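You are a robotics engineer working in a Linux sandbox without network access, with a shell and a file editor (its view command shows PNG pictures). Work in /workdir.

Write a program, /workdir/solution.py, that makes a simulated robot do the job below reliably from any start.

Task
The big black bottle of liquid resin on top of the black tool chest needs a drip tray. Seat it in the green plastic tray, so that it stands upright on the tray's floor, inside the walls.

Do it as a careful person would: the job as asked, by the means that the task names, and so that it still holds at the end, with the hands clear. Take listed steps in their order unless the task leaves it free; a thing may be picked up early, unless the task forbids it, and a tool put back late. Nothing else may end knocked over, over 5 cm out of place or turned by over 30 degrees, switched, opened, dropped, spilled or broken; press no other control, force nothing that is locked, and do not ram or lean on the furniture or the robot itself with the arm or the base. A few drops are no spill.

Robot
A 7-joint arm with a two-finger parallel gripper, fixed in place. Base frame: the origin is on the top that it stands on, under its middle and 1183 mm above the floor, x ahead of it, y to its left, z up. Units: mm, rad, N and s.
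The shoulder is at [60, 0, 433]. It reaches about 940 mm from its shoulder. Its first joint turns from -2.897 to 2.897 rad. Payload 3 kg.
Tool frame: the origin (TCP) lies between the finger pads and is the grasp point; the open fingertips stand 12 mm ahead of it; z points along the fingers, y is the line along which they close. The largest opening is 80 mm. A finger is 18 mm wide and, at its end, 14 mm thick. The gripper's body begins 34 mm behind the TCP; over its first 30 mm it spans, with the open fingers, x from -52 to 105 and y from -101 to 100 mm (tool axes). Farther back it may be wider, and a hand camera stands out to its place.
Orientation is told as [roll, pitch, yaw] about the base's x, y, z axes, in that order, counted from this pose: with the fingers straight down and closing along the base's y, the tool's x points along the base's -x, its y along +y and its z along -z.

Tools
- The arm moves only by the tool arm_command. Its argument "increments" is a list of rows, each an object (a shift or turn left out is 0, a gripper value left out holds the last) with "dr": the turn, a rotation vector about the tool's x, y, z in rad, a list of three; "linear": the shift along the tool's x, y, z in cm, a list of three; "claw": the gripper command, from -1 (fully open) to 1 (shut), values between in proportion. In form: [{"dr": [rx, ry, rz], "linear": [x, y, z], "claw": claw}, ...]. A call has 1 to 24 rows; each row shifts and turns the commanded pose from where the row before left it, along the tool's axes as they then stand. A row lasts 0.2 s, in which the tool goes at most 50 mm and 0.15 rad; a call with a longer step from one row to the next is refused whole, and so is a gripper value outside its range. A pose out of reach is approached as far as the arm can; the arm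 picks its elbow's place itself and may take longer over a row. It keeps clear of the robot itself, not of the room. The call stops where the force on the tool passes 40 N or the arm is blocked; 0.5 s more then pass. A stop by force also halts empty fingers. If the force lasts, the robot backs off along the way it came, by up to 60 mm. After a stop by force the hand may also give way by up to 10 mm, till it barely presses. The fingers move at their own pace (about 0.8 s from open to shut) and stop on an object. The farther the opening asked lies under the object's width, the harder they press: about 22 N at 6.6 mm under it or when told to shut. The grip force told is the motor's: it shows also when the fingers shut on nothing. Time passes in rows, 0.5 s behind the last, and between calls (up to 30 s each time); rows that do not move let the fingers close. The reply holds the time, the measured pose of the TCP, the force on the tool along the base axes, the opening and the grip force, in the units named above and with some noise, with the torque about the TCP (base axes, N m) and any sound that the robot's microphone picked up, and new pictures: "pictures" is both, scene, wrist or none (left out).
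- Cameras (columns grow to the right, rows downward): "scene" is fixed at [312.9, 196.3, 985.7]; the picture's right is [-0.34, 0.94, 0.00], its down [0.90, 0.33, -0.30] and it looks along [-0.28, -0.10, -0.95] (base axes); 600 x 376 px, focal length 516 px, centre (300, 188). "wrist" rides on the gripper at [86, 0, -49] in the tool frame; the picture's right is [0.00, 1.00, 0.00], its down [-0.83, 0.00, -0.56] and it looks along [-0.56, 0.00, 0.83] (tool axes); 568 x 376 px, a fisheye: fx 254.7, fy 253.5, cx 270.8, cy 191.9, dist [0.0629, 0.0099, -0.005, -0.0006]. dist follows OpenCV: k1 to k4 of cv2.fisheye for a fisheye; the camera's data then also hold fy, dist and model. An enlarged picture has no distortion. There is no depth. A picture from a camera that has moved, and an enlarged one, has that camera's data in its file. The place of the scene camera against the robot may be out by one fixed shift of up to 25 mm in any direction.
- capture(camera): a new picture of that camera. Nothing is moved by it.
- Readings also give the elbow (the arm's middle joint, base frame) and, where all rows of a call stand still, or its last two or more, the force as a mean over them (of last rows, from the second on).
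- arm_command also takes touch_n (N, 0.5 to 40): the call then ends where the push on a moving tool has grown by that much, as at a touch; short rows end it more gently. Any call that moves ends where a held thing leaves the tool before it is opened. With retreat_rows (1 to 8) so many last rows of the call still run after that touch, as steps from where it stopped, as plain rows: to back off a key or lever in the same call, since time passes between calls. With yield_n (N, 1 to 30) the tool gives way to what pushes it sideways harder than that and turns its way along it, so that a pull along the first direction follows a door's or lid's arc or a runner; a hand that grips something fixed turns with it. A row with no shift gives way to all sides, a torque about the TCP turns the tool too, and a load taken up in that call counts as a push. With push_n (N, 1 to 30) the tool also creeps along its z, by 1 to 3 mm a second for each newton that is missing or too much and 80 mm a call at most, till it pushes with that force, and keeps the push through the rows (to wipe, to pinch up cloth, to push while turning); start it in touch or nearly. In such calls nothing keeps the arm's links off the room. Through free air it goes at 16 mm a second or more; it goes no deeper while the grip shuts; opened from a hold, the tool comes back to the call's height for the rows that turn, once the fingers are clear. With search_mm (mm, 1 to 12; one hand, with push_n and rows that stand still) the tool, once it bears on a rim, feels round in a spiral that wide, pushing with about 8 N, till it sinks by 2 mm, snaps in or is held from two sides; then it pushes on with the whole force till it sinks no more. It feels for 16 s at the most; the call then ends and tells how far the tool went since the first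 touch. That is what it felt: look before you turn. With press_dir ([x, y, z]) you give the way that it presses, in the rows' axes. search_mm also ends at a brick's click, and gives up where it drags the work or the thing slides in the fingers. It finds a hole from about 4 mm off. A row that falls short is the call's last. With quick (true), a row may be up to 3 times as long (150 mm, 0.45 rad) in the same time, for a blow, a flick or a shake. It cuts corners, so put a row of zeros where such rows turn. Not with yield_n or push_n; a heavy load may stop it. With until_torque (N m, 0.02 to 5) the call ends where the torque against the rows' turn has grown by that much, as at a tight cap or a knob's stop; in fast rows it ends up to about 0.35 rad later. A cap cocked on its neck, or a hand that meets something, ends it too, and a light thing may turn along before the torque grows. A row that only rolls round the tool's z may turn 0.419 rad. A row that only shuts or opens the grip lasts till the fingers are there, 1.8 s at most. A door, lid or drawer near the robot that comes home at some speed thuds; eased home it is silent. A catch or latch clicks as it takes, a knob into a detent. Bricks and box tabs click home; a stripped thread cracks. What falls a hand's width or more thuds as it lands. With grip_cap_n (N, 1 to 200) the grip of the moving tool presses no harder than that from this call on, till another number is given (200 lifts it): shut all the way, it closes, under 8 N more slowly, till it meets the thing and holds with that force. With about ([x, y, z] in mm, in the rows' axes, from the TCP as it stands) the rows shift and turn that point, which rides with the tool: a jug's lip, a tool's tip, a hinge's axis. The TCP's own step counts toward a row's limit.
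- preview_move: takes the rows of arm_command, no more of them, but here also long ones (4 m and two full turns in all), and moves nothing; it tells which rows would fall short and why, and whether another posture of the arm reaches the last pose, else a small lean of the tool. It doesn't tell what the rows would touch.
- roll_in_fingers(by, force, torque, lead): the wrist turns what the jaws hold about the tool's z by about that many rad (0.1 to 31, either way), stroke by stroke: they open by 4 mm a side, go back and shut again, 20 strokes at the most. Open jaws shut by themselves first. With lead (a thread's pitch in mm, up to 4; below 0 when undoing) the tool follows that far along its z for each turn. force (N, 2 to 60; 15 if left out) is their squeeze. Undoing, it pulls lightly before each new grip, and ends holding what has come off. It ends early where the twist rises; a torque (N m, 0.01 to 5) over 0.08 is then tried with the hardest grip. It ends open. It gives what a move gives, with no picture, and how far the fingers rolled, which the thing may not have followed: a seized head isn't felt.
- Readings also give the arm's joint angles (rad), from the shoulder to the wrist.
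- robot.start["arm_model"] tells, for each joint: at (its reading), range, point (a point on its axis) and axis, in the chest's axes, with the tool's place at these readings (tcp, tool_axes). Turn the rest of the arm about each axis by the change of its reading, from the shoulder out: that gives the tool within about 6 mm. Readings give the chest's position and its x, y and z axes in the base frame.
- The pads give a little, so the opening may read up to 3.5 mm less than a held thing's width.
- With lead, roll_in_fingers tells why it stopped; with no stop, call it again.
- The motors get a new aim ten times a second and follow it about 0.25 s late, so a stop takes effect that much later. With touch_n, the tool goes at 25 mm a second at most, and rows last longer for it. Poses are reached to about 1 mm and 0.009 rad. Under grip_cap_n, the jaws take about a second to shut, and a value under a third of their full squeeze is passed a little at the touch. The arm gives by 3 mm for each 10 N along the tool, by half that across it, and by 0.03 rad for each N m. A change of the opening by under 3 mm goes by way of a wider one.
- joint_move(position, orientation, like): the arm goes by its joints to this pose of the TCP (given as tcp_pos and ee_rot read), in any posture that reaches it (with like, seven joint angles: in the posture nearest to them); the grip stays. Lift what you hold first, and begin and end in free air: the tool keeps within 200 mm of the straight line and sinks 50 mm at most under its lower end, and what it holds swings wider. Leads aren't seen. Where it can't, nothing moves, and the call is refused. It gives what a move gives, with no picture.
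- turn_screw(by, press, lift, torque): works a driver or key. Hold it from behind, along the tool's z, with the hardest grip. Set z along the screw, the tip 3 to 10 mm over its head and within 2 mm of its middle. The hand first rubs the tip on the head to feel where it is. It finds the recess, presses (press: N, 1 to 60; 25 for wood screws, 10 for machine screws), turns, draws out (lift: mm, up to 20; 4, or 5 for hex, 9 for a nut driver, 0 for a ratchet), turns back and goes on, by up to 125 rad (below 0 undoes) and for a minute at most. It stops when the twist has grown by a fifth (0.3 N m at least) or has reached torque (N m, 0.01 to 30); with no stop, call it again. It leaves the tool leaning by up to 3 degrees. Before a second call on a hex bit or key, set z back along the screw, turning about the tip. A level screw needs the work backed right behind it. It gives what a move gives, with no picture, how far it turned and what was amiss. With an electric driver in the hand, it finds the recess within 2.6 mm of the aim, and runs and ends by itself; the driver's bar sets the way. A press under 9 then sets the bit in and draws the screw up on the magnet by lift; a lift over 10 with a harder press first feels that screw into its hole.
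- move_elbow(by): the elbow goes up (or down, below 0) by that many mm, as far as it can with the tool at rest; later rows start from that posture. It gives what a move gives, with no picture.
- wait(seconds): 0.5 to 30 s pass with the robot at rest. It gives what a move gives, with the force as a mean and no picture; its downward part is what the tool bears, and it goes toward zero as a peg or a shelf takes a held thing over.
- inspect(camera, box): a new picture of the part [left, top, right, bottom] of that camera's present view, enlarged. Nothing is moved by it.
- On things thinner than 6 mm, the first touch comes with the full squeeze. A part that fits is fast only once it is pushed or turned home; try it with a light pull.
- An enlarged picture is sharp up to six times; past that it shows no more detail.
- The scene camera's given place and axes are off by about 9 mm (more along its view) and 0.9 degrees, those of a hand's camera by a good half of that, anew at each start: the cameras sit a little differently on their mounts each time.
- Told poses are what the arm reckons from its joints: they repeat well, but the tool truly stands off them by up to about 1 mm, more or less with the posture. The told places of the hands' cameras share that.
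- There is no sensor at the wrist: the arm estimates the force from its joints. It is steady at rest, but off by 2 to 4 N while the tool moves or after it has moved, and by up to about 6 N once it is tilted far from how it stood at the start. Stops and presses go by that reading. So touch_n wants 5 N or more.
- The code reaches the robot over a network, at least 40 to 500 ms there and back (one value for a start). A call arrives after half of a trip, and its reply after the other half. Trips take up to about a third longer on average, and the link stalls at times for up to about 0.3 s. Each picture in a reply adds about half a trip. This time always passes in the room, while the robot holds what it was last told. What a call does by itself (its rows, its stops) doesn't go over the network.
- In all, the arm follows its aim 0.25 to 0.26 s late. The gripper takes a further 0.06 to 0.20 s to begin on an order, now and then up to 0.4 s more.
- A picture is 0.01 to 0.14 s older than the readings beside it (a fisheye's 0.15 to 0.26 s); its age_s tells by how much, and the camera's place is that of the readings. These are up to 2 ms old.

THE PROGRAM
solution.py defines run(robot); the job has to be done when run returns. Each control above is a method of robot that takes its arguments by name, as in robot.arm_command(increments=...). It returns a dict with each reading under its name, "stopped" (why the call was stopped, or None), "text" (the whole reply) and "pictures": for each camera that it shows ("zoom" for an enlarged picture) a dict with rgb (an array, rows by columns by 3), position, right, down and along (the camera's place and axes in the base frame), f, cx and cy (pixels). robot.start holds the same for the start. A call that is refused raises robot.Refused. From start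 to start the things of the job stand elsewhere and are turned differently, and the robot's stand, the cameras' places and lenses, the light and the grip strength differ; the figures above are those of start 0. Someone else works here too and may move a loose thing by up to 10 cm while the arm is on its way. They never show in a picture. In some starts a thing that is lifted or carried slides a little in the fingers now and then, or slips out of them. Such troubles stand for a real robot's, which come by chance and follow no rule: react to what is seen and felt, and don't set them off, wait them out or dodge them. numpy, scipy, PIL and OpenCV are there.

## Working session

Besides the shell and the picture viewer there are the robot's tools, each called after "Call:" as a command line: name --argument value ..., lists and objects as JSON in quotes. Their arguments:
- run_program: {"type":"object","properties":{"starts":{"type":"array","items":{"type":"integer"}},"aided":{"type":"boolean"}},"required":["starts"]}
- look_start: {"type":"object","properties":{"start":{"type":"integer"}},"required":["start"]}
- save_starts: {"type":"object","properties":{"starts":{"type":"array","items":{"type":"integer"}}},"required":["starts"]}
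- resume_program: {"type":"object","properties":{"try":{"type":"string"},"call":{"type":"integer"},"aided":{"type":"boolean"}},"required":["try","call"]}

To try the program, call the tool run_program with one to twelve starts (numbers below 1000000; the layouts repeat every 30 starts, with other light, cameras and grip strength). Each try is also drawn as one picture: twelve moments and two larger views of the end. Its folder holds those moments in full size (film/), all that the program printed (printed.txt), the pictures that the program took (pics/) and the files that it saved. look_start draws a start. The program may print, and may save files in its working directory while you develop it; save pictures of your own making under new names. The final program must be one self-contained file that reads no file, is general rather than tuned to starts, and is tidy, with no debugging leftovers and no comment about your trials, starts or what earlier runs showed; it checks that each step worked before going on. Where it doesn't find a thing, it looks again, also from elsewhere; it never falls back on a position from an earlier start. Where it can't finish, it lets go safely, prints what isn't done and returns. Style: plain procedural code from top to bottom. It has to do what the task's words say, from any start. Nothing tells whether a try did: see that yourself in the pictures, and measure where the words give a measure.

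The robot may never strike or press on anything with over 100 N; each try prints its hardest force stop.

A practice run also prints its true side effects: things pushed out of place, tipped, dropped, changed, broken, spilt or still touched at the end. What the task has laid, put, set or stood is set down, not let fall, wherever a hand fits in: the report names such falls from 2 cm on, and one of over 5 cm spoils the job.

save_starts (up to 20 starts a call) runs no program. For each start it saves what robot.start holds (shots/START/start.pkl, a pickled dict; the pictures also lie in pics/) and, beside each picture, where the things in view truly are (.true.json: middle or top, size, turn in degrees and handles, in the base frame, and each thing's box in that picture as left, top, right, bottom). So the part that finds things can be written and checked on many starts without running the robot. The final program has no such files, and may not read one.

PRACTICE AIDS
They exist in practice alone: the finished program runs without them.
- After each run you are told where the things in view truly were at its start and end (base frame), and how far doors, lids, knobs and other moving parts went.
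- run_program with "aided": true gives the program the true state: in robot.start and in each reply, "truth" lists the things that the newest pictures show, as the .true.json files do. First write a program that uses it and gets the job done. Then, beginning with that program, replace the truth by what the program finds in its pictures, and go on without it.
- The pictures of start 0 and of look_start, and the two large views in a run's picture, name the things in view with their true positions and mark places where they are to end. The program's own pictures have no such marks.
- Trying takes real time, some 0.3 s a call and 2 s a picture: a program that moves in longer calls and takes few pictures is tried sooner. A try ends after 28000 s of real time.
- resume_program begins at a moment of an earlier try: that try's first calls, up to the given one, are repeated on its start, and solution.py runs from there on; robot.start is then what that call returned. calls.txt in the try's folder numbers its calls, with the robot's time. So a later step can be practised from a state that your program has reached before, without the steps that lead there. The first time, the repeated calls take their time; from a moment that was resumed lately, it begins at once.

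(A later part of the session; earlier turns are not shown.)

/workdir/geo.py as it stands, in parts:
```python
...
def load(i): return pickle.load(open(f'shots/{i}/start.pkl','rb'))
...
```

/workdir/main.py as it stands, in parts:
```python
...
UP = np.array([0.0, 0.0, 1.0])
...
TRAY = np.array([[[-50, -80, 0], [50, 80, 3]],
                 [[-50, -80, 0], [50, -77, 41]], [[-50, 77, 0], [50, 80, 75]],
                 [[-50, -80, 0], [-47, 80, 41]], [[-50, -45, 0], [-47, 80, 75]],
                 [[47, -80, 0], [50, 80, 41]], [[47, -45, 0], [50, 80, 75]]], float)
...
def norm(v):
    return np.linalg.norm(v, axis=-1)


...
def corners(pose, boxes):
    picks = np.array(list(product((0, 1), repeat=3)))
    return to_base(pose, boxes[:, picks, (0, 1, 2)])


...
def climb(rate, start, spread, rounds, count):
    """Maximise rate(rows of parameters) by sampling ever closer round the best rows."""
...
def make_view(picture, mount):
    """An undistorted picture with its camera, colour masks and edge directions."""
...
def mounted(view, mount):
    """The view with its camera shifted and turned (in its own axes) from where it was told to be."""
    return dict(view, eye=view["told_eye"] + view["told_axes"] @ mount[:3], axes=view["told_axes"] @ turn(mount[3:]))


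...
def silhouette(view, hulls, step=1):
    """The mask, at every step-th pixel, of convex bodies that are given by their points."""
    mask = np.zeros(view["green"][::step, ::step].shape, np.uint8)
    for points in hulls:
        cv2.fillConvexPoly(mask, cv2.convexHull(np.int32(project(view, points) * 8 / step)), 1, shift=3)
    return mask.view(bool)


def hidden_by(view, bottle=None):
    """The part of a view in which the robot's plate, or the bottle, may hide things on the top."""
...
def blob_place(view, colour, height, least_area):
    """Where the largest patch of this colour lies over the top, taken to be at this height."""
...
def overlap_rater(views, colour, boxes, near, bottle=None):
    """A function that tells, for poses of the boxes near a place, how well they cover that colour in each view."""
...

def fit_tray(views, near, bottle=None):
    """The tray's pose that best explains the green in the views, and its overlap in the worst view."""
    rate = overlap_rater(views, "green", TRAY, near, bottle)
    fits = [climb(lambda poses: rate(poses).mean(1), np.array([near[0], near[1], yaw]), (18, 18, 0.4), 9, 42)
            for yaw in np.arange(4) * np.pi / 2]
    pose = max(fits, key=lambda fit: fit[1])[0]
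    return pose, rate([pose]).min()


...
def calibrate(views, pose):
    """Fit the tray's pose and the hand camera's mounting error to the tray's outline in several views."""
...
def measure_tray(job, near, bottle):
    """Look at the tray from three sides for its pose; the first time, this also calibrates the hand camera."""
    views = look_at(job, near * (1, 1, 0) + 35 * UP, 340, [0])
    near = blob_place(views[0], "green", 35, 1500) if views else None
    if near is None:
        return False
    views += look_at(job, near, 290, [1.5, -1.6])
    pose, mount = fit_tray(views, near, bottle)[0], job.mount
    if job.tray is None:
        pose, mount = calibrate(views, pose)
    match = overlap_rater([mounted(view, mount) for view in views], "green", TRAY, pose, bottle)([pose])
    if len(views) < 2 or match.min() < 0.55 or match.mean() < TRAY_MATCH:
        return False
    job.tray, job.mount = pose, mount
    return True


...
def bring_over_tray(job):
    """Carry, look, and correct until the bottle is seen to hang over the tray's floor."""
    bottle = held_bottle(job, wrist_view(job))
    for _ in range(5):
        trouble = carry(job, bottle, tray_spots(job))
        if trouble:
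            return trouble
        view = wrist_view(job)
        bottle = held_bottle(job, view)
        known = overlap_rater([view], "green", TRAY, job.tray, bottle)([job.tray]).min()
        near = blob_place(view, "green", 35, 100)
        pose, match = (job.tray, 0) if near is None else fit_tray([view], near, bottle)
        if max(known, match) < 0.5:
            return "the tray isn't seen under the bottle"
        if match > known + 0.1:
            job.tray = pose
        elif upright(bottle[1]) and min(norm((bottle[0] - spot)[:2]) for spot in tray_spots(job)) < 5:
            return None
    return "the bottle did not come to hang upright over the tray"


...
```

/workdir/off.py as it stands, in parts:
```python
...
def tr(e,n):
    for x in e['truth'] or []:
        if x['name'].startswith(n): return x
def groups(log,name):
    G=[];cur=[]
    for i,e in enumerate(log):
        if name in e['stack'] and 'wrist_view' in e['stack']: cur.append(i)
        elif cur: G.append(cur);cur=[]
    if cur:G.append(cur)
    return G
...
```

```bash
cd /workdir && for s in 34 33; do echo == $s; grep -v "^note_paint\|   paint\|joint_move\|^travel.*True" runs/013_start$s/trace.txt | grep -v "^refine_bottle.* [25].40 " | sed -E 's/\[([-0-9.]+, ){6}[-0-9.]+\]//; s/, \(.acryl.*//' | awk '/truth/{if($0==last)next;last=$0}{print}' | cut -c1-200; done
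```

```text
== 34
  truth [('resin', [26.0, -178.0, 88.0], -87.0, 0), ('parts', [178.0, -167.0, 38.0], 149.0, 0)]
  truth [('resin', [26.0, -178.0, 88.0], -87.0, 0), ('parts', [178.0, -167.0, 38.0], 149.0, 0)
  truth [('resin', [26.0, -178.0, 88.0], -87.0, 0), ('parts', [178.0, -167.0, 38.0], 149.0, 0)]
  truth [('resin', [26.0, -178.0, 88.0], -87.0, 0), ('parts', [178.0, -167.0, 38.0], 149.0, 0)
fit_tray (view2,view3,view4) [ 176.59 -180.01   35.  ] None -> ([ 177.13 -171.72    2.61],0.76) [0.4s]
calibrate (view2,view3,view4) [ 177.13 -171.72    2.61] -> ([ 178.1  -168.23    2.6 ],[ 1.5  -4.15 -2.85  0.    0.   -0.  ]) [0.1s]
measure_tray  [ 152.17 -170.41   35.  ] None -> True [0.8s]
bottle_guesses (view0) [60.  0.  0.] 750.00 False -> ((([   2.65 -178.49    0.  ],[0. 0. 1.]),0.63),(([ 89.3  125.71 100.  ],[0. 0. 1.]),0.28),(([202.93 393.25   0.  ],[0. 0. 1.]),0.23)) [0.9s]
bottle_guesses (view5,view6) [   2.65 -178.49    0.  ] 220 False -> ((([  25.99 -177.81    0.  ],[0. 0. 1.]),0.74),(([ -42.11 -173.21    0.  ],[0. 0. 1.]),0.19),(([  43.72 -253.46    0.  ],[0. 0. 1.])
refine_bottle (view5,view6) ([  25.99 -177.81    0.  ],[0. 0. 1.]) 3 0.06 -> (([  33.99 -179.51   -0.76],[-0.05  0.01  1.  ]),0.77) [0.1s]
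refine_bottle (view5,view6) ([  27.32 -177.84    0.  ],[0. 0. 1.]) 3 0 -> (([  25.97 -177.82    0.  ],[0. 0. 1.]),0.74) [0.0s]
measure_bottle  [   2.65 -178.49    0.  ] -> ([  25.97 -177.82    0.  ],[0. 0. 1.]) [0.6s]
plan_pick  [  25.97 -177.82    0.  ] -> ([-1.76 -0.22  0.    2.96  0.    1.05  0.  ],(([  25.97 -177.82  158.  ],z[ 0.11  0.59 -0.8 ]))) [0.1s]
refine_bottle (view7) ([  25.97 -177.82    0.  ],[0. 0. 1.]) 4 0 -> (([  24.65 -177.23    0.  ],[0. 0. 1.]),0.71) [0.0s]
  > arm_command 13 28.1 [24.4, -178.1, 157.6] [2.3, -0.4, 0.8] 79.9 0.1   []
  > arm_command 3 29.9 [24.8, -178.1, 157.7] [2.7, -1.4, 0.5] 40.0 34.5   []
take_hold  ([  25.97 -177.82    0.  ],[0. 0. 1.]) [-1.76 -0.22  0.    2.96  0.    1.05  0.  ] (([  24.65 -177.23  158.  ],z[ 0.11  0.59 -0.8 ])) 19.80 -> None [0.1s]
  > arm_command 4 31.4 [24.7, -177.6, 202.6] [-1.0, -0.6, -7.4] 40.0 34.5   []
pick_up  ([  25.97 -177.82    0.  ],[0. 0. 1.]) -> None [0.2s]
  truth [('resin', [25.0, -177.0, 133.0], -87.0, 0), ('parts', [178.0, -167.0, 38.0], 149.0, 0)
refine_bottle (view8) ([  24.7 -177.6   44.6],[0. 0. 1.]) 4 0.10 -> (([  23.02 -176.47   47.28],[0.   0.01 1.  ]),0.67) [0.1s]
refine_bottle (view8) ([  24.7 -177.6   34.6],[0. 0. 1.]) 4 0.10 -> (([  23.6  -176.92   47.48],[-0.    0.02  1.  ]),0.67) [0.1s]
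refine_bottle (view8) ([  24.7 -177.6   24.6],[0. 0. 1.]) 4 0.10 -> (([  23.44 -176.41   47.45],[-0.    0.01  1.  ]),0.67) [0.1s]
held_bottle  view8 -> ([  23.02 -176.47   47.28],[0.   0.01 1.  ]) [0.2s]
  > arm_command 20 36.7 [170.3, -186.1, 256.4] [-0.4, -0.4, -6.1] 40.0 35.2   []
carry  ([  23.02 -176.47   47.28],[0.   0.01 1.  ]) ([ 167.74 -185.34    0.  ],[ 162.56 -193.89    0.  ],[ 172.92 -176.79    0.  ]) -> None [0.1s]
  truth [('resin', [170.0, -185.0, 187.0], -44.0, 0), ('parts', [178.0, -167.0, 38.0], 149.0, 0)
refine_bottle (view9) ([ 170.3 -186.1   98.4],[0. 0. 1.]) 4 0.10 -> (([ 167.62 -186.74  101.16],[-0.01  0.01  1.  ]),0.67) [0.1s]
refine_bottle (view9) ([ 170.3 -186.1   88.4],[0. 0. 1.]) 4 0.10 -> (([ 166.53 -185.8   100.94],[0.   0.01 1.  ]),0.66) [0.1s]
refine_bottle (view9) ([ 170.3 -186.1   78.4],[0. 0. 1.]) 4 0.10 -> (([ 167.39 -186.07  100.9 ],[-0.    0.01  1.  ]),0.66) [0.1s]
held_bottle  view9 -> ([ 167.62 -186.74  101.16],[-0.01  0.01  1.  ]) [0.2s]
fit_tray (view9) [ 181.91 -135.76   35.  ] ([ 167.62 -186.74  101.16],[-0.01  0.01  1.  ]) -> ([ 177.83 -166.4     2.58],0.95) [0.1s]
bring_over_tray  -> None [0.7s]
  > arm_command 17 41.5 [169.7, -187.1, 172.9] [0.8, -0.7, -3.0] 40.0 34.8   []
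  > arm_command 15 43.8 [169.8, -186.8, 160.8] [1.4, -1.4, -4.8] 40.0 34.9  stopped in row 8: the force on the tool changed by as much as was asked; the commanded pos []
  > arm_command 9 45.0 [169.6, -186.5, 160.7] [0.6, -0.2, -4.6] 40.0 34.2  stopped in row 2: the force on the tool changed by as much as was asked; the commanded pos []
  > arm_command 3 46.6 [169.8, -187.1, 160.7] [0.3, -1.1, -0.4] 79.9 0.1   []
set_down  -> None [0.0s]
  > arm_command 5 48.4 [170.5, -186.3, 219.9] [0.7, -1.2, -1.4] 79.9 0.0   []
  truth [('resin', [169.0, -186.0, 90.0], -44.0, 0), ('parts', [178.0, -167.0, 38.0], 149.0, 0)
bottle_guesses (view10,view11) [ 170.5 -186.3  219.9] 220 False -> ((([ 169.77 -186.56    0.  ],[0. 0. 1.]),0.70),(([158.55 -33.11 100.  ],[0. 0. 1.]),0.19),(([184.06  33.83   0.  ],[0. 0. 1.]),0.18))
refine_bottle (view10,view11) ([ 169.77 -186.56    0.  ],[0. 0. 1.]) 3 0.06 -> (([ 169.33 -187.13    1.53],[-0.  0.  1.]),0.76) [0.1s]
refine_bottle (view10,view11) ([ 169.21 -186.5     0.  ],[0. 0. 1.]) 3 0 -> (([ 169.76 -186.58    0.  ],[0. 0. 1.]),0.70) [0.0s]
measure_bottle  [ 170.5 -186.3  219.9] -> ([ 169.76 -186.58    0.  ],[0. 0. 1.]) [0.6s]
  truth [('resin', [169.0, -186.0, 90.0], -44.0, 0), ('parts', [178.0, -167.0, 38.0], 149.0, 0)]
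  truth [('resin', [169.0, -186.0, 90.0], -44.0, 0), ('parts', [178.0, -167.0, 38.0], 149.0, 0)
fit_tray (view12,view13,view14) [ 199.7  -130.38   35.  ] ([ 169.76 -186.58    0.  ],[0. 0. 1.]) -> ([ 186.52 -155.22    2.56],0.42) [0.4s]
measure_tray  [ 178.1  -168.23    2.6 ] ([ 169.76 -186.58    0.  ],[0. 0. 1.]) -> False [0.8s]
  truth [('resin', [169.0, -186.0, 90.0], -44.0, 0), ('parts', [178.0, -167.0, 38.0], 149.0, 0)]
  truth [('resin', [169.0, -186.0, 90.0], -44.0, 0), ('parts', [178.0, -167.0, 38.0], 149.0, 0)
fit_tray (view16,view17,view18) [ 200.96 -133.51   35.  ] ([ 169.76 -186.58    0.  ],[0. 0. 1.]) -> ([ 172.98 -168.3     2.5 ],0.56) [0.4s]
measure_tray  [ 142.56 -106.53   35.  ] ([ 169.76 -186.58    0.  ],[0. 0. 1.]) -> False [0.7s]
fit_tray (view19,view20,view21) [ 143.36 -208.7    35.  ] ([ 169.76 -186.58    0.  ],[0. 0. 1.]) -> ([ 158.56 -169.77    2.9 ],0.53) [0.4s]
measure_tray  [  84.76 -349.12   50.  ] ([ 169.76 -186.58    0.  ],[0. 0. 1.]) -> False [0.9s]
  truth [('resin', [169.0, -186.0, 90.0], -44.0, 0), ('parts', [178.0, -167.0, 38.0], 149.0, 0)]
  truth [('resin', [169.0, -186.0, 90.0], -44.0, 0), ('parts', [178.0, -167.0, 38.0], 149.0, 0)
fit_tray (view23,view24,view25) [ 190.89 -162.54   35.  ] ([ 169.76 -186.58    0.  ],[0. 0. 1.]) -> ([ 178.46 -168.15    2.59],0.77) [0.4s]
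measure_tray  [ 327.69 -225.48   50.  ] ([ 169.76 -186.58    0.  ],[0. 0. 1.]) -> True [0.8s]
== 33
  truth [('resin', [85.0, -240.0, 88.0], 135.0, 0), ('parts', [480.0, -36.0, 38.0], 107.0, 0)
fit_tray (view2,view3,view4) [473.04 -39.09  35.  ] None -> ([480.2  -36.63   1.85],0.93) [0.4s]
calibrate (view2,view3,view4) [480.2  -36.63   1.85] -> ([480.25 -35.78   1.87],[ 2.54  0.83  6.97 -0.   -0.   -0.  ]) [0.1s]
measure_tray  [478.19 -32.42  35.  ] None -> True [0.9s]
bottle_guesses (view0) [60.  0.  0.] 750.00 False -> ((([  85.63 -237.78    0.  ],[0. 0. 1.]),0.66),(([-110.69 -290.68    0.  ],[0. 0. 1.]),0.25),(([113.95 157.14 100.  ],[0. 0. 1.]),0.24)) [1.0s]
  truth [('resin', [85.0, -240.0, 88.0], 135.0, 0), ('parts', [480.0, -36.0, 38.0], 107.0, 0)]
bottle_guesses (view5,view6) [  85.63 -237.78    0.  ] 220 False -> ((([  84.51 -240.09    0.  ],[0. 0. 1.]),0.64),(([ 268.61 -273.92    0.  ],[0. 0. 1.]),0.13),(([ 168.68 -250.11    0.  ],[0. 0. 1.])
refine_bottle (view5,view6) ([  84.51 -240.09    0.  ],[0. 0. 1.]) 3 0.06 -> (([  83.58 -240.35    1.08],[0. 0. 1.]),0.64) [0.1s]
refine_bottle (view5,view6) ([  84.28 -240.07    0.  ],[0. 0. 1.]) 3 0 -> (([  84.67 -239.98    0.  ],[0. 0. 1.]),0.64) [0.0s]
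measure_bottle  [  85.63 -237.78    0.  ] -> ([  84.67 -239.98    0.  ],[0. 0. 1.]) [0.7s]
plan_pick  [  84.67 -239.98    0.  ] -> ([-1.47 -0.17  0.    2.88  0.    0.93  0.  ],(([  84.67 -239.98  158.  ],z[-0.05  0.48 -0.88]))) [0.2s]
  truth [('resin', [85.0, -240.0, 88.0], 135.0, 0), ('parts', [480.0, -36.0, 38.0], 107.0, 0)
refine_bottle (view7) ([  84.67 -239.98    0.  ],[0. 0. 1.]) 4 0 -> (([  83.79 -240.77    0.  ],[0. 0. 1.]),0.67) [0.0s]
  > arm_command 13 27.9 [83.8, -240.9, 159.1] [1.4, -2.0, 0.6] 80.0 0.1   []
  > arm_command 3 29.5 [83.1, -240.7, 159.1] [2.8, -2.2, 0.6] 39.8 42.0   []
take_hold  ([  84.67 -239.98    0.  ],[0. 0. 1.]) [-1.47 -0.17  0.    2.88  0.    0.93  0.  ] (([  83.79 -240.77  158.  ],z[-0.05  0.48 -0.88])) 19.80 -> None [0.1s]
  > arm_command 4 30.9 [83.8, -240.7, 203.9] [1.3, -1.1, -4.3] 39.8 42.1   []
pick_up  ([  84.67 -239.98    0.  ],[0. 0. 1.]) -> None [0.3s]
  truth [('resin', [84.0, -240.0, 132.0], 135.0, 0), ('parts', [480.0, -36.0, 38.0], 107.0, 0)
refine_bottle (view8) ([  83.8 -240.7   45.9],[0. 0. 1.]) 4 0.10 -> (([  85.41 -241.07   44.67],[-0.02  0.01  1.  ]),0.60) [0.1s]
refine_bottle (view8) ([  83.8 -240.7   35.9],[0. 0. 1.]) 4 0.10 -> (([  84.23 -238.25   44.2 ],[-0.01 -0.01  1.  ]),0.60) [0.1s]
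refine_bottle (view8) ([  83.8 -240.7   25.9],[0. 0. 1.]) 4 0.10 -> (([  85.55 -240.92   44.67],[-0.02  0.01  1.  ]),0.59) [0.1s]
held_bottle  view8 -> ([  85.41 -241.07   44.67],[-0.02  0.01  1.  ]) [0.2s]
  > arm_command 24 37.0 [234.3, -169.2, 203.6] [-0.9, -1.6, -3.5] 39.8 41.9   []
  > arm_command 24 40.7 [362.1, -121.6, 205.7] [0.9, -1.9, 1.5] 0.0 31.4  stopped in row 16: the held thing left the tool; the commanded pose is now the measured on []
carry  ([  85.41 -241.07   44.67],[-0.02  0.01  1.  ]) ([480.25 -35.78   0.  ],[489.82 -32.88   0.  ],[470.68 -38.68   0.  ]) -> the bottle slipped out while it was carried [0.1s]
bring_over_tray  -> the bottle slipped out while it was carried [0.4s]
  > arm_command 3 42.7 [362.0, -122.2, 205.8] [0.7, -2.1, 1.3] 80.0 0.1   []
  > arm_command 2 43.8 [362.1, -122.4, 220.0] [1.4, -1.5, 1.4] 80.0 0.1   []
  truth [('resin', [319.0, -141.0, 88.0], -168.0, 0), ('parts', [480.0, -36.0, 38.0], 107.0, 0)
bottle_guesses (view9,view10) [ 362.1 -122.4  220. ] 220 False -> ((([ 319.6  -141.43    0.  ],[0. 0. 1.]),0.62),(([ 511.5  -222.37    0.  ],[0. 0. 1.]),0.15),(([ 515.64 -170.22    0.  ],[0. 0. 1.]),0
refine_bottle (view9,view10) ([ 319.6  -141.43    0.  ],[0. 0. 1.]) 3 0.06 -> (([ 319.98 -140.55    0.01],[-0.   -0.01  1.  ]),0.65) [0.1s]
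refine_bottle (view9,view10) ([ 319.55 -141.7     0.  ],[0. 0. 1.]) 3 0 -> (([ 319.46 -141.48    0.  ],[0. 0. 1.]),0.62) [0.0s]
measure_bottle  [ 362.1 -122.4  220. ] -> ([ 319.46 -141.48    0.  ],[0. 0. 1.]) [0.7s]
fit_tray (view11,view12,view13) [475.45 -37.19  35.  ] ([ 319.46 -141.48    0.  ],[0. 0. 1.]) -> ([481.09 -35.65   1.86],0.96) [0.4s]
measure_tray  [480.25 -35.78   1.87] ([ 319.46 -141.48    0.  ],[0. 0. 1.]) -> True [0.8s]
plan_pick  [ 319.46 -141.48    0.  ] -> ([-0.5  -0.19 -0.    2.92 -0.    0.61 -0.  ],(([ 319.46 -141.48  158.  ],z[-0.17  0.1  -0.98]))) [0.1s]
refine_bottle (view14) ([ 319.46 -141.48    0.  ],[0. 0. 1.]) 4 0 -> (([ 319.58 -141.65    0.  ],[0. 0. 1.]),0.61) [0.0s]
  > arm_command 13 70.0 [319.4, -141.7, 157.3] [0.7, -1.8, 0.4] 80.0 0.0   []
  > arm_command 3 71.8 [319.1, -141.4, 157.2] [-0.2, -2.9, 1.8] 39.8 41.7   []
take_hold  ([ 319.46 -141.48    0.  ],[0. 0. 1.]) [-0.5  -0.19 -0.    2.92 -0.    0.61 -0.  ] (([ 319.58 -141.65  158.  ],z[-0.17  0.1  -0.98])) 19.80 -> None [0.2s]
  > arm_command 4 73.3 [318.6, -140.5, 202.4] [-0.4, 0.0, -6.2] 39.8 42.3   []
pick_up  ([ 319.46 -141.48    0.  ],[0. 0. 1.]) -> None [0.3s]
  truth [('resin', [318.0, -140.0, 133.0], -168.0, 0), ('parts', [480.0, -36.0, 38.0], 107.0, 0)
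refine_bottle (view15) ([ 318.6 -140.5   44.4],[0. 0. 1.]) 4 0.10 -> (([ 318.78 -142.4    45.29],[-0.01  0.    1.  ]),0.69) [0.1s]
refine_bottle (view15) ([ 318.6 -140.5   34.4],[0. 0. 1.]) 4 0.10 -> (([ 319.04 -142.57   45.34],[-0.01  0.    1.  ]),0.69) [0.1s]
refine_bottle (view15) ([ 318.6 -140.5   24.4],[0. 0. 1.]) 4 0.10 -> (([ 326.35 -141.26   14.64],[-0.04 -0.    1.  ]),0.36) [0.1s]
held_bottle  view15 -> ([ 319.04 -142.57   45.34],[-0.01  0.    1.  ]) [0.2s]
  > arm_command 24 79.3 [462.5, -51.3, 257.0] [-0.4, -1.7, -5.2] 39.8 41.8   []
  > arm_command 3 80.5 [480.4, -33.9, 257.1] [0.0, -2.1, -3.9] 39.8 41.7   []
carry  ([ 319.04 -142.57   45.34],[-0.01  0.    1.  ]) ([481.09 -35.65   0.  ],[490.68 -32.81   0.  ],[471.51 -38.49   0.  ]) -> None [0.1s]
  truth [('resin', [479.0, -35.0, 187.0], -144.0, 1), ('parts', [480.0, -36.0, 38.0], 107.0, 0)
refine_bottle (view16) ([480.4 -33.9  99.1],[0. 0. 1.]) 4 0.10 -> (([475.65 -34.95  99.8 ],[ 0.04 -0.    1.  ]),0.68) [0.1s]
refine_bottle (view16) ([480.4 -33.9  89.1],[0. 0. 1.]) 4 0.10 -> (([480.77 -36.82  99.84],[-0.    0.01  1.  ]),0.64) [0.1s]
refine_bottle (view16) ([480.4 -33.9  79.1],[0. 0. 1.]) 4 0.10 -> (([476.39 -34.96  99.95],[ 0.03 -0.    1.  ]),0.67) [0.1s]
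held_bottle  view16 -> ([475.65 -34.95  99.8 ],[ 0.04 -0.    1.  ]) [0.2s]
fit_tray (view16) [436.48 -47.52  35.  ] ([475.65 -34.95  99.8 ],[ 0.04 -0.    1.  ]) -> ([478.05 -36.96   5.  ],0.88) [0.1s]
  > arm_command 2 82.2 [480.8, -34.5, 258.2] [1.2, -0.9, -4.9] 39.8 42.2   []
carry  ([475.65 -34.95  99.8 ],[ 0.04 -0.    1.  ]) ([481.09 -35.65   0.  ],[490.68 -32.81   0.  ],[471.51 -38.49   0.  ]) -> None [0.0s]
  truth [('resin', [482.0, -35.0, 188.0], -144.0, 1), ('parts', [480.0, -36.0, 38.0], 107.0, 0)
refine_bottle (view17) ([480.8 -34.5 100.2],[0. 0. 1.]) 4 0.10 -> (([485.37 -38.57 100.69],[-0.03  0.02  1.  ]),0.67) [0.1s]
refine_bottle (view17) ([480.8 -34.5  90.2],[0. 0. 1.]) 4 0.10 -> (([485.73 -38.28 100.6 ],[-0.03  0.01  1.  ]),0.68) [0.1s]
refine_bottle (view17) ([480.8 -34.5  80.2],[0. 0. 1.]) 4 0.10 -> (([481.24 -35.42 100.7 ],[ 0. -0.  1.]),0.68) [0.1s]
held_bottle  view17 -> ([485.73 -38.28 100.6 ],[-0.03  0.01  1.  ]) [0.2s]
fit_tray (view17) [440.66 -46.78  35.  ] ([485.73 -38.28 100.6 ],[-0.03  0.01  1.  ]) -> ([480.67 -36.84   1.86],0.91) [0.1s]
  > arm_command 2 83.9 [480.7, -33.6, 257.2] [1.1, -1.6, -4.8] 39.8 42.4   []
carry  ([485.73 -38.28 100.6 ],[-0.03  0.01  1.  ]) ([481.09 -35.65   0.  ],[490.68 -32.81   0.  ],[471.51 -38.49   0.  ]) -> None [0.0s]
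  truth [('resin', [481.0, -33.0, 187.0], -144.0, 1), ('parts', [480.0, -36.0, 38.0], 107.0, 0)
refine_bottle (view18) ([480.7 -33.6  99.2],[0. 0. 1.]) 4 0.10 -> (([477.33 -31.91  99.77],[ 0.03 -0.02  1.  ]),0.63) [0.1s]
refine_bottle (view18) ([480.7 -33.6  89.2],[0. 0. 1.]) 4 0.10 -> (([482.8  -35.94  99.92],[-0.01  0.    1.  ]),0.67) [0.1s]
refine_bottle (view18) ([480.7 -33.6  79.2],[0. 0. 1.]) 4 0.10 -> (([482.77 -36.14  99.76],[-0.01  0.01  1.  ]),0.66) [0.1s]
held_bottle  view18 -> ([482.8  -35.94  99.92],[-0.01  0.    1.  ]) [0.2s]
fit_tray (view18) [436.55 -49.93  35.  ] ([482.8  -35.94  99.92],[-0.01  0.    1.  ]) -> ([468.4  -38.18   1.86],0.73) [0.1s]
bring_over_tray  -> None [1.7s]
  > arm_command 17 88.6 [480.1, -32.8, 172.5] [0.3, -1.8, -3.3] 39.8 41.5   []
  > arm_command 15 90.8 [480.2, -33.3, 161.0] [-0.3, -1.2, -4.5] 39.8 41.8  stopped in row 8: the force on the tool changed by as much as was asked; the commanded pos []
  > arm_command 10 91.8 [480.0, -33.2, 160.9] [0.3, -0.5, -5.7] 39.8 42.1  stopped in row 2: the force on the tool changed by as much as was asked; the commanded pos []
  > arm_command 3 93.5 [480.4, -33.1, 161.1] [0.6, -0.7, -0.7] 79.8 0.0   []
set_down  -> None [0.0s]
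  > arm_command 5 95.1 [480.8, -33.3, 219.7] [-0.5, 0.0, 0.0] 79.8 0.2   []
  truth [('resin', [479.0, -32.0, 90.0], -144.0, 0), ('parts', [480.0, -36.0, 38.0], 107.0, 0)
bottle_guesses (view19,view20) [480.8 -33.3 219.7] 220 False -> ((([480.25 -31.88   0.  ],[0. 0. 1.]),0.53),(([686.84   5.97   0.  ],[0. 0. 1.]),0.17),(([ 533.02 -172.91    0.  ],[0. 0. 1.]),0.10)) [0
refine_bottle (view19,view20) ([480.25 -31.88   0.  ],[0. 0. 1.]) 3 0.06 -> (([479.25 -32.43   3.62],[0.   0.01 1.  ]),0.63) [0.1s]
refine_bottle (view19,view20) ([479.88 -31.59   0.  ],[0. 0. 1.]) 3 0 -> (([480.45 -31.78   0.  ],[0. 0. 1.]),0.54) [0.0s]
measure_bottle  [480.8 -33.3 219.7] -> ([480.45 -31.78   0.  ],[0. 0. 1.]) [0.6s]
fit_tray (view21,view22,view23) [476.4  -47.27  35.  ] ([480.45 -31.78   0.  ],[0. 0. 1.]) -> ([482.69 -36.88   1.87],0.81) [0.4s]
measure_tray  [481.09 -35.65   1.86] ([480.45 -31.78   0.  ],[0. 0. 1.]) -> True [0.8s]
```

Call:
run_program --starts '[38,40,41,42,43,44,46,47,48,49,50,51]' --aided true

```text
start 38: the program ran to its end; ended at 86 s after 39 calls; force stops 0; side effects: none; picture: runs/014_start38/film.png
truly, at the start (base frame, mm): resin bottle middle [206.0, 70.0, 88.0], turned 130.0 degrees; parts bin middle [370.0, 402.0, 38.0], turned -132.0 degrees; acrylic paint bottle middle [465.0, 137.0, 75.0], turned 64.0 degrees
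truly, at the end (base frame, mm): resin bottle middle [373.0, 404.0, 90.0], turned 156.0 degrees; parts bin middle [370.0, 402.0, 38.0], turned -132.0 degrees; acrylic paint bottle middle [465.0, 137.0, 75.0], turned 64.0 degrees
truly, parts that move: tool chest sixth drawer slides from 0 (shut) to 360 (open) mm: 0 at the start, 0 to 0 on the way, 0 at the end
The bottle stands in the tray.

start 40: the program ran to its end; ended at 67 s after 37 calls; force stops 0; side effects: none; picture: runs/014_start40/film.png
truly, at the start (base frame, mm): resin bottle middle [62.0, -250.0, 88.0], turned -155.0 degrees; parts bin middle [48.0, -558.0, 38.0], turned 125.0 degrees; acrylic paint bottle middle [-132.0, -496.0, 75.0], turned -71.0 degrees
truly, at the end (base frame, mm): resin bottle middle [47.0, -557.0, 90.0], turned -156.0 degrees; parts bin middle [48.0, -558.0, 38.0], turned 125.0 degrees; acrylic paint bottle middle [-132.0, -496.0, 75.0], turned -71.0 degrees
truly, parts that move: tool chest sixth drawer slides from 0 (shut) to 360 (open) mm: 0 at the start, 0 to 0 on the way, 0 at the end
The bottle stands in the tray.

start 41: the program ran to its end; ended at 73 s after 38 calls; force stops 0; side effects: none; picture: runs/014_start41/film.png
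truly, at the start (base frame, mm): resin bottle middle [260.0, -11.0, 88.0], turned 9.0 degrees; parts bin middle [391.0, 309.0, 38.0], turned -165.0 degrees; acrylic paint bottle middle [544.0, 216.0, 75.0], turned 64.0 degrees
truly, at the end (base frame, mm): resin bottle middle [391.0, 310.0, 90.0], turned 55.0 degrees; parts bin middle [391.0, 309.0, 38.0], turned -165.0 degrees; acrylic paint bottle middle [544.0, 216.0, 75.0], turned 64.0 degrees
truly, parts that move: tool chest sixth drawer slides from 0 (shut) to 360 (open) mm: 0 at the start, 0 to 0 on the way, 0 at the end
The bottle stands in the tray.

start 42: the program ran to its end; ended at 73 s after 36 calls; force stops 0; side effects: none; picture: runs/014_start42/film.png
truly, at the start (base frame, mm): resin bottle middle [0.0, -310.0, 88.0], turned -159.0 degrees; parts bin middle [252.0, -358.0, 38.0], turned 127.0 degrees; acrylic paint bottle middle [215.0, -543.0, 75.0], turned -26.0 degrees
truly, at the end (base frame, mm): resin bottle middle [251.0, -356.0, 90.0], turned -119.0 degrees; parts bin middle [252.0, -358.0, 38.0], turned 127.0 degrees; acrylic paint bottle middle [215.0, -543.0, 75.0], turned -26.0 degrees
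truly, parts that move: tool chest sixth drawer slides from 0 (shut) to 360 (open) mm: 0 at the start, 0 to 0 on the way, 0 at the end; tool chest fifth drawer slides from 0 (shut) to 360 (open) mm: 0 at the start, 0 to 0 on the way, 0 at the end
The bottle stands in the tray.

start 43: the program ran to its end; ended at 69 s after 36 calls; force stops 0; side effects: none; picture: runs/014_start43/film.png
truly, at the start (base frame, mm): resin bottle middle [-2.0, -186.0, 88.0], turned -72.0 degrees; parts bin middle [59.0, -468.0, 38.0], turned 170.0 degrees; acrylic paint bottle middle [-182.0, -404.0, 75.0], turned -71.0 degrees
truly, at the end (base frame, mm): resin bottle middle [60.0, -467.0, 90.0], turned -53.0 degrees; parts bin middle [59.0, -468.0, 38.0], turned 170.0 degrees; acrylic paint bottle middle [-182.0, -404.0, 75.0], turned -71.0 degrees
truly, parts that move: tool chest sixth drawer slides from 0 (shut) to 360 (open) mm: 0 at the start, 0 to 0 on the way, 0 at the end
The bottle stands in the tray.

start 44: the program ran to its end; ended at 103 s after 54 calls; force stops 0; side effects: none; picture: runs/014_start44/film.png
truly, at the start (base frame, mm): resin bottle middle [253.0, 120.0, 88.0], turned 120.0 degrees; parts bin middle [110.0, 380.0, 38.0], turned -108.0 degrees
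truly, at the end (base frame, mm): resin bottle middle [111.0, 381.0, 90.0], turned 164.0 degrees; parts bin middle [110.0, 380.0, 38.0], turned -108.0 degrees; acrylic paint bottle middle [352.0, 236.0, 75.0], turned 64.0 degrees
truly, parts that move: tool chest sixth drawer slides from 0 (shut) to 360 (open) mm: 0 at the start, 0 to 0 on the way, 0 at the end
Setback: the bottle slipped out while it was carried
The bottle stands in the tray.

start 46: the program ran to its end; ended at 62 s after 35 calls; force stops 0; side effects: none; picture: runs/014_start46/film.png
truly, at the start (base frame, mm): resin bottle middle [-4.0, -229.0, 88.0], turned -77.0 degrees; parts bin middle [120.0, -388.0, 38.0], turned 157.0 degrees; acrylic paint bottle middle [213.0, -541.0, 75.0], turned -26.0 degrees
truly, at the end (base frame, mm): resin bottle middle [119.0, -387.0, 90.0], turned -53.0 degrees; parts bin middle [120.0, -388.0, 38.0], turned 157.0 degrees; acrylic paint bottle middle [213.0, -541.0, 75.0], turned -26.0 degrees; tool chest sixth drawer middle [44.0, -299.0, -146.0], slid to 0.0 (shut 0.0, open 360.0)
truly, parts that move: tool chest sixth drawer slides from 0 (shut) to 360 (open) mm: 0 at the start, 0 to 0 on the way, 0 at the end
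The bottle stands in the tray.

start 47: the program ran to its end; ended at 66 s after 37 calls; force stops 0; side effects: none; picture: runs/014_start47/film.png
truly, at the start (base frame, mm): resin bottle middle [233.0, 247.0, 88.0], turned -149.0 degrees; parts bin middle [150.0, 464.0, 38.0], turned -12.0 degrees; acrylic paint bottle middle [475.0, 358.0, 75.0], turned 64.0 degrees
truly, at the end (base frame, mm): resin bottle middle [150.0, 462.0, 90.0], turned -125.0 degrees; parts bin middle [150.0, 464.0, 38.0], turned -12.0 degrees; acrylic paint bottle middle [475.0, 358.0, 75.0], turned 64.0 degrees
truly, parts that move: tool chest sixth drawer slides from 0 (shut) to 360 (open) mm: 0 at the start, 0 to 0 on the way, 0 at the end
The bottle stands in the tray.

start 48: the program ran to its end; ended at 65 s after 36 calls; force stops 0; side effects: none; picture: runs/014_start48/film.png
truly, at the start (base frame, mm): resin bottle middle [50.0, -292.0, 88.0], turned 41.0 degrees; parts bin middle [314.0, -376.0, 38.0], turned 161.0 degrees; acrylic paint bottle middle [214.0, -596.0, 75.0], turned -26.0 degrees
truly, at the end (base frame, mm): resin bottle middle [314.0, -376.0, 90.0], turned 77.0 degrees; parts bin middle [314.0, -376.0, 38.0], turned 161.0 degrees; acrylic paint bottle middle [214.0, -596.0, 75.0], turned -26.0 degrees
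truly, parts that move: tool chest sixth drawer slides from 0 (shut) to 360 (open) mm: 0 at the start, 0 to 0 on the way, 0 at the end
The bottle stands in the tray.

start 49: the program ran to its end; ended at 78 s after 37 calls; force stops 0; side effects: none; picture: runs/014_start49/film.png
truly, at the start (base frame, mm): resin bottle middle [313.0, 63.0, 88.0], turned 110.0 degrees; parts bin middle [340.0, 350.0, 38.0], turned -45.0 degrees
truly, at the end (base frame, mm): resin bottle middle [341.0, 351.0, 90.0], turned 148.0 degrees; parts bin middle [340.0, 350.0, 38.0], turned -45.0 degrees; acrylic paint bottle middle [540.0, 353.0, 75.0], turned 64.0 degrees
truly, parts that move: tool chest sixth drawer slides from 0 (shut) to 360 (open) mm: 0 at the start, 0 to 0 on the way, 0 at the end; tool chest fifth drawer slides from 0 (shut) to 360 (open) mm: 0 at the start, 0 to 0 on the way, 0 at the end
The bottle stands in the tray.

start 50: the program ran to its end; ended at 96 s after 52 calls; force stops 0; side effects: none; picture: runs/014_start50/film.png
truly, at the start (base frame, mm): resin bottle middle [314.0, -38.0, 88.0], turned 69.0 degrees; parts bin middle [218.0, 206.0, 38.0], turned -149.0 degrees; acrylic paint bottle middle [598.0, 270.0, 75.0], turned 64.0 degrees
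truly, at the end (base frame, mm): resin bottle middle [216.0, 204.0, 90.0], turned 127.0 degrees; parts bin middle [218.0, 207.0, 38.0], turned -149.0 degrees; acrylic paint bottle middle [598.0, 270.0, 75.0], turned 64.0 degrees; tool chest sixth drawer middle [299.0, 44.0, -146.0], slid to 0.0 (shut 0.0, open 360.0)
truly, parts that move: tool chest sixth drawer slides from 0 (shut) to 360 (open) mm: 0 at the start, 0 to 0 on the way, 0 at the end
Setback: the bottle slipped out while it was lifted
The bottle stands in the tray.

start 51: the program ran to its end; ended at 70 s after 34 calls; force stops 0; side effects: none; picture: runs/014_start51/film.png
truly, at the start (base frame, mm): resin bottle middle [328.0, 185.0, 88.0], turned 57.0 degrees; parts bin middle [212.0, 328.0, 38.0], turned -162.0 degrees; acrylic paint bottle middle [439.0, 300.0, 75.0], turned 64.0 degrees
truly, at the end (base frame, mm): resin bottle middle [213.0, 330.0, 90.0], turned 88.0 degrees; parts bin middle [212.0, 328.0, 38.0], turned -162.0 degrees; acrylic paint bottle middle [439.0, 300.0, 75.0], turned 64.0 degrees
truly, parts that move: tool chest sixth drawer slides from 0 (shut) to 360 (open) mm: 0 at the start, 0 to 0 on the way, 0 at the end
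The bottle stands in the tray.
```

```bash
cd /workdir && cat > t.py <<'E'
from off import *
log=pickle.load(open('runs/013_start34/log.pkl','rb'))
pose=np.array([178.1,-168.23,2.6]);b=(np.array([169.76,-186.58,0]),UP)
ims=[];ms=[]
for i in (2,3,4,12,13,14):
    v=make_view(log[i]['pic'],log[12]['mount']);bb=b if i>5 else None
    print(i,overlap_rater([v],'green',TRAY,pose,bb)([pose]))
    im=cv2.resize(log[i]['pic']['rgb'][...,::-1],(320,320));ims.append(im)
    m=np.dstack([hidden_by(v,bb),v['green'],silhouette(v,corners(pose,TRAY))]).astype(np.uint8)*255;ms.append(cv2.resize(m,(320,320)))
cv2.imwrite('/tmp/o.png',np.vstack([np.hstack(ims),np.hstack(ms)]))
E
python3 t.py; for d in runs/01[34]*; do echo $d $(grep "^fit_tray" $d/trace.txt | sed -E 's/.*\],([0-9.]+)\).*/\1/'); done
```

```text
2 [[0.97]]
3 [[0.95]]
4 [[0.78]]
12 [[0.92]]
13 [[0.87]]
14 [[0.74]]
runs/013_start30 0.86 0.98 0.98 0.90
runs/013_start31 0.86 0.92 0.77
runs/013_start32 0.93 0.99 0.86 0.86
runs/013_start33 0.93 0.96 0.88 0.91 0.73 0.81
runs/013_start34 0.76 0.95 0.42 0.56 0.53 0.77
runs/013_start35 0.94 0.89 0.93
runs/013_start36 0.86 0.98 0.64
runs/013_start37 0.80 0.83 0.90
runs/013_start39 0.87 0.89 0.77
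runs/013_start45 0.86 0.95 0.75
runs/013_start52 0.85 0.96 0.80
runs/013_start59 0.85 0.99 0.91
runs/014_start38 0.91 0.86 0.75
runs/014_start40 0.92 0.98 0.85
runs/014_start41 0.90 0.96 0.73
runs/014_start42 0.87 0.98 0.74
runs/014_start43 0.94 0.85 0.89
runs/014_start44 0.69 0.84 0.97 0.71
runs/014_start46 0.89 0.80 0.92
runs/014_start47 0.94 0.98 0.91
runs/014_start48 0.87 0.99 0.90
runs/014_start49 0.91 0.98 0.91
runs/014_start50 0.82 0.93 0.98 0.82
runs/014_start51 0.90 0.99 0.87
```

View /tmp/o.png

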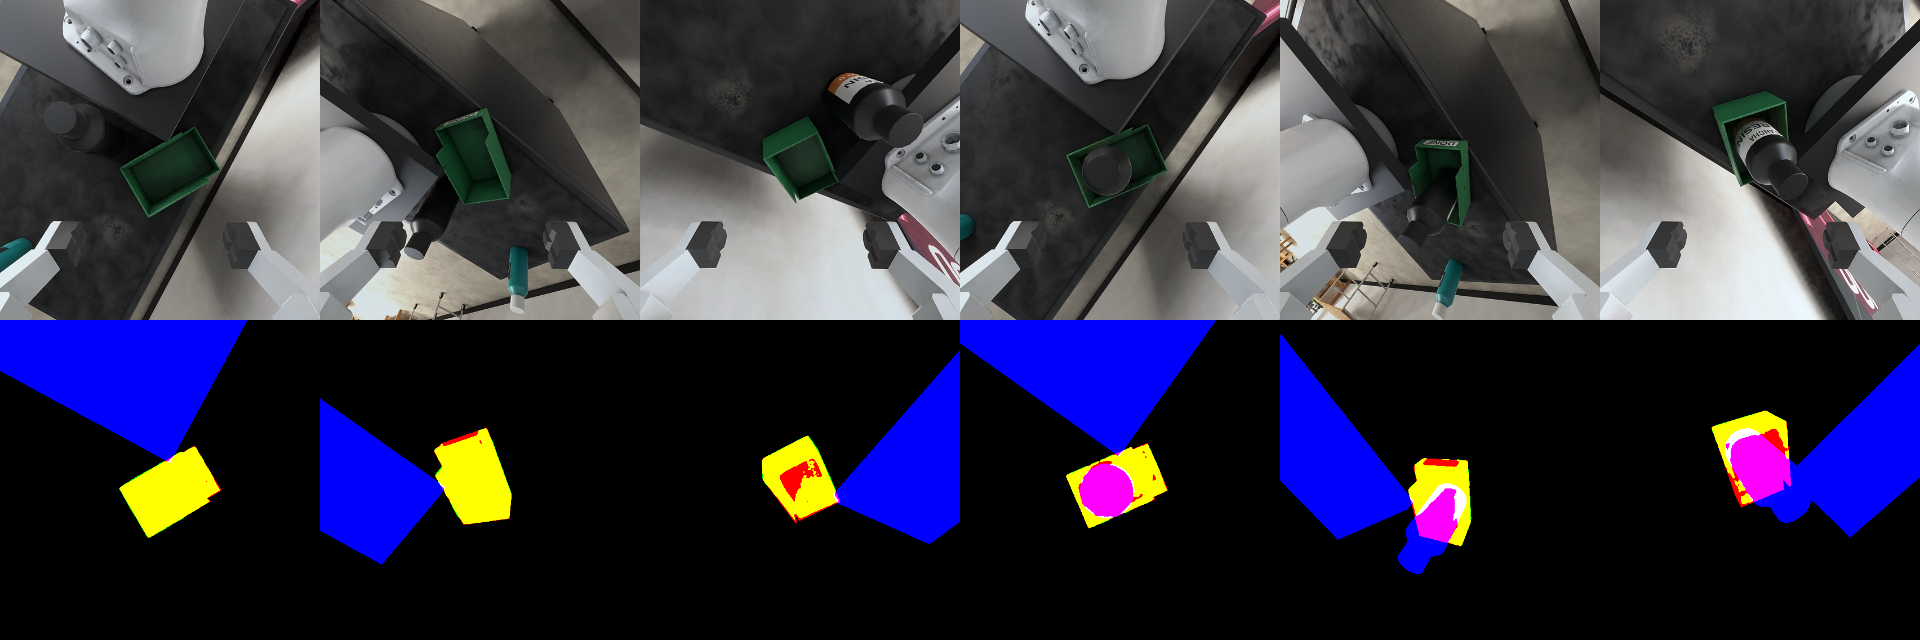

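```bash
cd /workdir && python3 - <<'E'
s=open('main.py').read()
def rep(a,b,n=1):
    global s
    assert s.count(a)==n,(a,s.count(a))
    s=s.replace(a,b)
rep('''def fit_tray(views, near, bottle=None):
    """The tray's pose that best explains the green in the views, and its overlap in the worst view."""
    rate = overlap_rater(views, "green", TRAY, near, bottle)
    fits = [climb(lambda poses: rate(poses).mean(1), np.array([near[0], near[1], yaw]), (18, 18, 0.4), 9, 42)
            for yaw in np.arange(4) * np.pi / 2]
    pose = max(fits, key=lambda fit: fit[1])[0]
    return pose, rate([pose]).min()
''','''def fit_tray(views, near, last, bottle):
    """The tray's pose that best explains the green in the views, and its overlap with that green."""
    rate = overlap_rater(views, "green", TRAY, near, bottle)
    starts = [np.array([near[0], near[1], yaw]) for yaw in np.arange(4) * np.pi / 2]
    starts = [climb(lambda poses: rate(poses).mean(1), start, (25, 25, 0.4), 6, 48)[0] for start in starts]
    fits = [climb(lambda poses: rate(poses).mean(1), start, (7, 7, 0.1), 7, 36)
            for start in starts + ([] if last is None else [last])]
    return max(fits, key=lambda fit: fit[1])
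''')
rep("fit_tray(views, near, bottle)[0]","fit_tray(views, near, job.tray, bottle)[0]")
rep("fit_tray([view], near, bottle)","fit_tray([view], near, job.tray, bottle)")
open('main.py','w').write(s)
E
cat > t3.py <<'E'
from off import *
import main
from multiprocessing import Pool
def mv(p,m,k):
    v=make_view(p,m)
    smooth=cv2.GaussianBlur(cv2.GaussianBlur(p["rgb"].astype(np.float32),(0,0),.8),(0,0),1.2);red,green,blue=np.moveaxis(smooth,-1,0)
    v['green']=(green - red > k * green + 3) & (green - blue > 0.4 * (green - red));return v
def one(d):
    log=pickle.load(open(d+'/log.pkl','rb'));G=groups(log,'measure_tray');out=[]
    for k in (.3,.2):
        views=[mv(log[i]['pic'],np.zeros(6),k) for i in G[0][:3]]
        p0,_=fit_tray(views,blob_place(views[0],'green',35,1500),None,None);pose,mount=calibrate(views,p0)
        m0=overlap_rater([mounted(v,mount) for v in views],'green',TRAY,pose)([pose])
        c=tr(log[G[0][0]],'parts')['centre'][:2]
        g=[g for g in G if tr(log[g[0]],'resin') and tr(log[g[0]],'resin')['centre'][2]==90][0][:3]
        views=[mv(log[i]['pic'],mount,k) for i in g];b=(np.array(tr(log[g[0]],'resin')['centre'])*(1,1,0),UP)
        p1,_=fit_tray(views,blob_place(views[0],'green',35,1500),None,b);m1=overlap_rater(views,'green',TRAY,p1,b)([p1])
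        s=blob_place(mv(log[0]['pic'],np.zeros(6),k),'green',35,1500)
        out+=[norm(pose[:2]-c),m0.min(),norm(p1[:2]-c),m1.min(),m1.mean(),-1 if s is None else norm(s[:2]-c)]
    return d,np.array(out)
if __name__=='__main__':
  with Pool(2) as p:
    R=[]
    for d,o in p.imap(one,sorted(glob.glob(sys.argv[1]))): print(d,o[:6],o[6:]);R.append(o)
    print(np.mean(R,0))
E
OMP_NUM_THREADS=1 python3 t3.py 'runs/01[34]*'
```

```text
runs/013_start30 [ 1.11  0.96  1.31  0.89  0.92 16.41] [ 1.1   0.96  2.02  0.93  0.95 16.35]
runs/013_start31 [1.18 0.94 1.3  0.79 0.89 9.88] [1.17 0.95 1.5  0.82 0.92 9.55]
runs/013_start32 [1.14 0.96 1.22 0.86 0.9  7.57] [1.14 0.98 1.13 0.94 0.95 7.49]
runs/013_start33 [0.33 0.95 1.17 0.82 0.88 4.02] [0.34 0.97 1.3  0.91 0.94 4.04]
runs/013_start34 [ 1.23  0.78  1.1   0.75  0.85 26.12] [ 1.22  0.95  1.61  0.88  0.91 23.4 ]
runs/013_start35 [2.76 0.97 0.85 0.9  0.92 5.84] [2.75 0.96 2.   0.92 0.95 6.07]
runs/013_start36 [ 0.5   0.91  0.88  0.65  0.82 25.94] [ 0.5   0.92  0.94  0.78  0.89 25.42]
runs/013_start37 [ 1.25  0.95  1.86  0.91  0.92 16.84] [ 1.26  0.97  1.67  0.95  0.96 16.18]
runs/013_start39 [ 0.91  0.93  0.67  0.77  0.87 21.07] [ 0.9   0.96  0.54  0.85  0.92 20.58]
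runs/013_start45 [ 1.    0.9   0.82  0.76  0.8  15.12] [ 1.    0.93  0.54  0.86  0.89 15.18]
runs/013_start52 [ 0.54  0.95  0.95  0.79  0.85 38.2 ] [ 0.55  0.97  0.75  0.92  0.93 37.84]
runs/013_start59 [ 0.87  0.97  1.04  0.92  0.93 12.57] [ 0.87  0.96  1.83  0.94  0.95 12.85]
runs/014_start38 [ 1.13  0.92  1.42  0.76  0.85 12.35] [ 1.12  0.94  0.58  0.87  0.93 12.7 ]
runs/014_start40 [ 0.45  0.91  2.    0.86  0.91 14.47] [ 0.45  0.94  2.14  0.92  0.94 14.1 ]
runs/014_start41 [ 0.69  0.92  0.97  0.75  0.82 32.19] [ 0.69  0.94  0.92  0.9   0.92 31.39]
runs/014_start42 [ 0.16  0.91  0.46  0.75  0.85 14.31] [ 0.17  0.94  0.99  0.83  0.9  14.28]
runs/014_start43 [0.61 0.95 0.48 0.91 0.91 3.97] [0.59 0.97 0.25 0.95 0.96 3.68]
runs/014_start44 [ 1.06  0.83  1.18  0.71  0.8  16.83] [ 1.06  0.94  1.25  0.81  0.9  17.17]
runs/014_start46 [ 0.57  0.95  1.26  0.92  0.95 24.47] [ 0.57  0.97  0.69  0.94  0.96 24.17]
runs/014_start47 [ 0.46  0.97  0.98  0.9   0.94 20.13] [ 0.45  0.97  1.07  0.95  0.96 19.68]
runs/014_start48 [ 0.96  0.93  0.99  0.9   0.93 24.87] [ 0.96  0.96  0.42  0.92  0.95 24.48]
runs/014_start49 [ 0.6   0.97  0.99  0.91  0.95 17.62] [ 0.6   0.96  0.55  0.94  0.96 17.25]
runs/014_start50 [1.79 0.92 1.31 0.83 0.91 8.83] [1.78 0.93 1.43 0.85 0.93 8.93]
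runs/014_start51 [0.37 0.97 0.36 0.93 0.93 3.68] [0.38 0.96 0.1  0.95 0.96 4.08]
[ 0.9   0.93  1.07  0.83  0.89 16.39  0.9   0.95  1.09  0.9   0.93 16.12]
```

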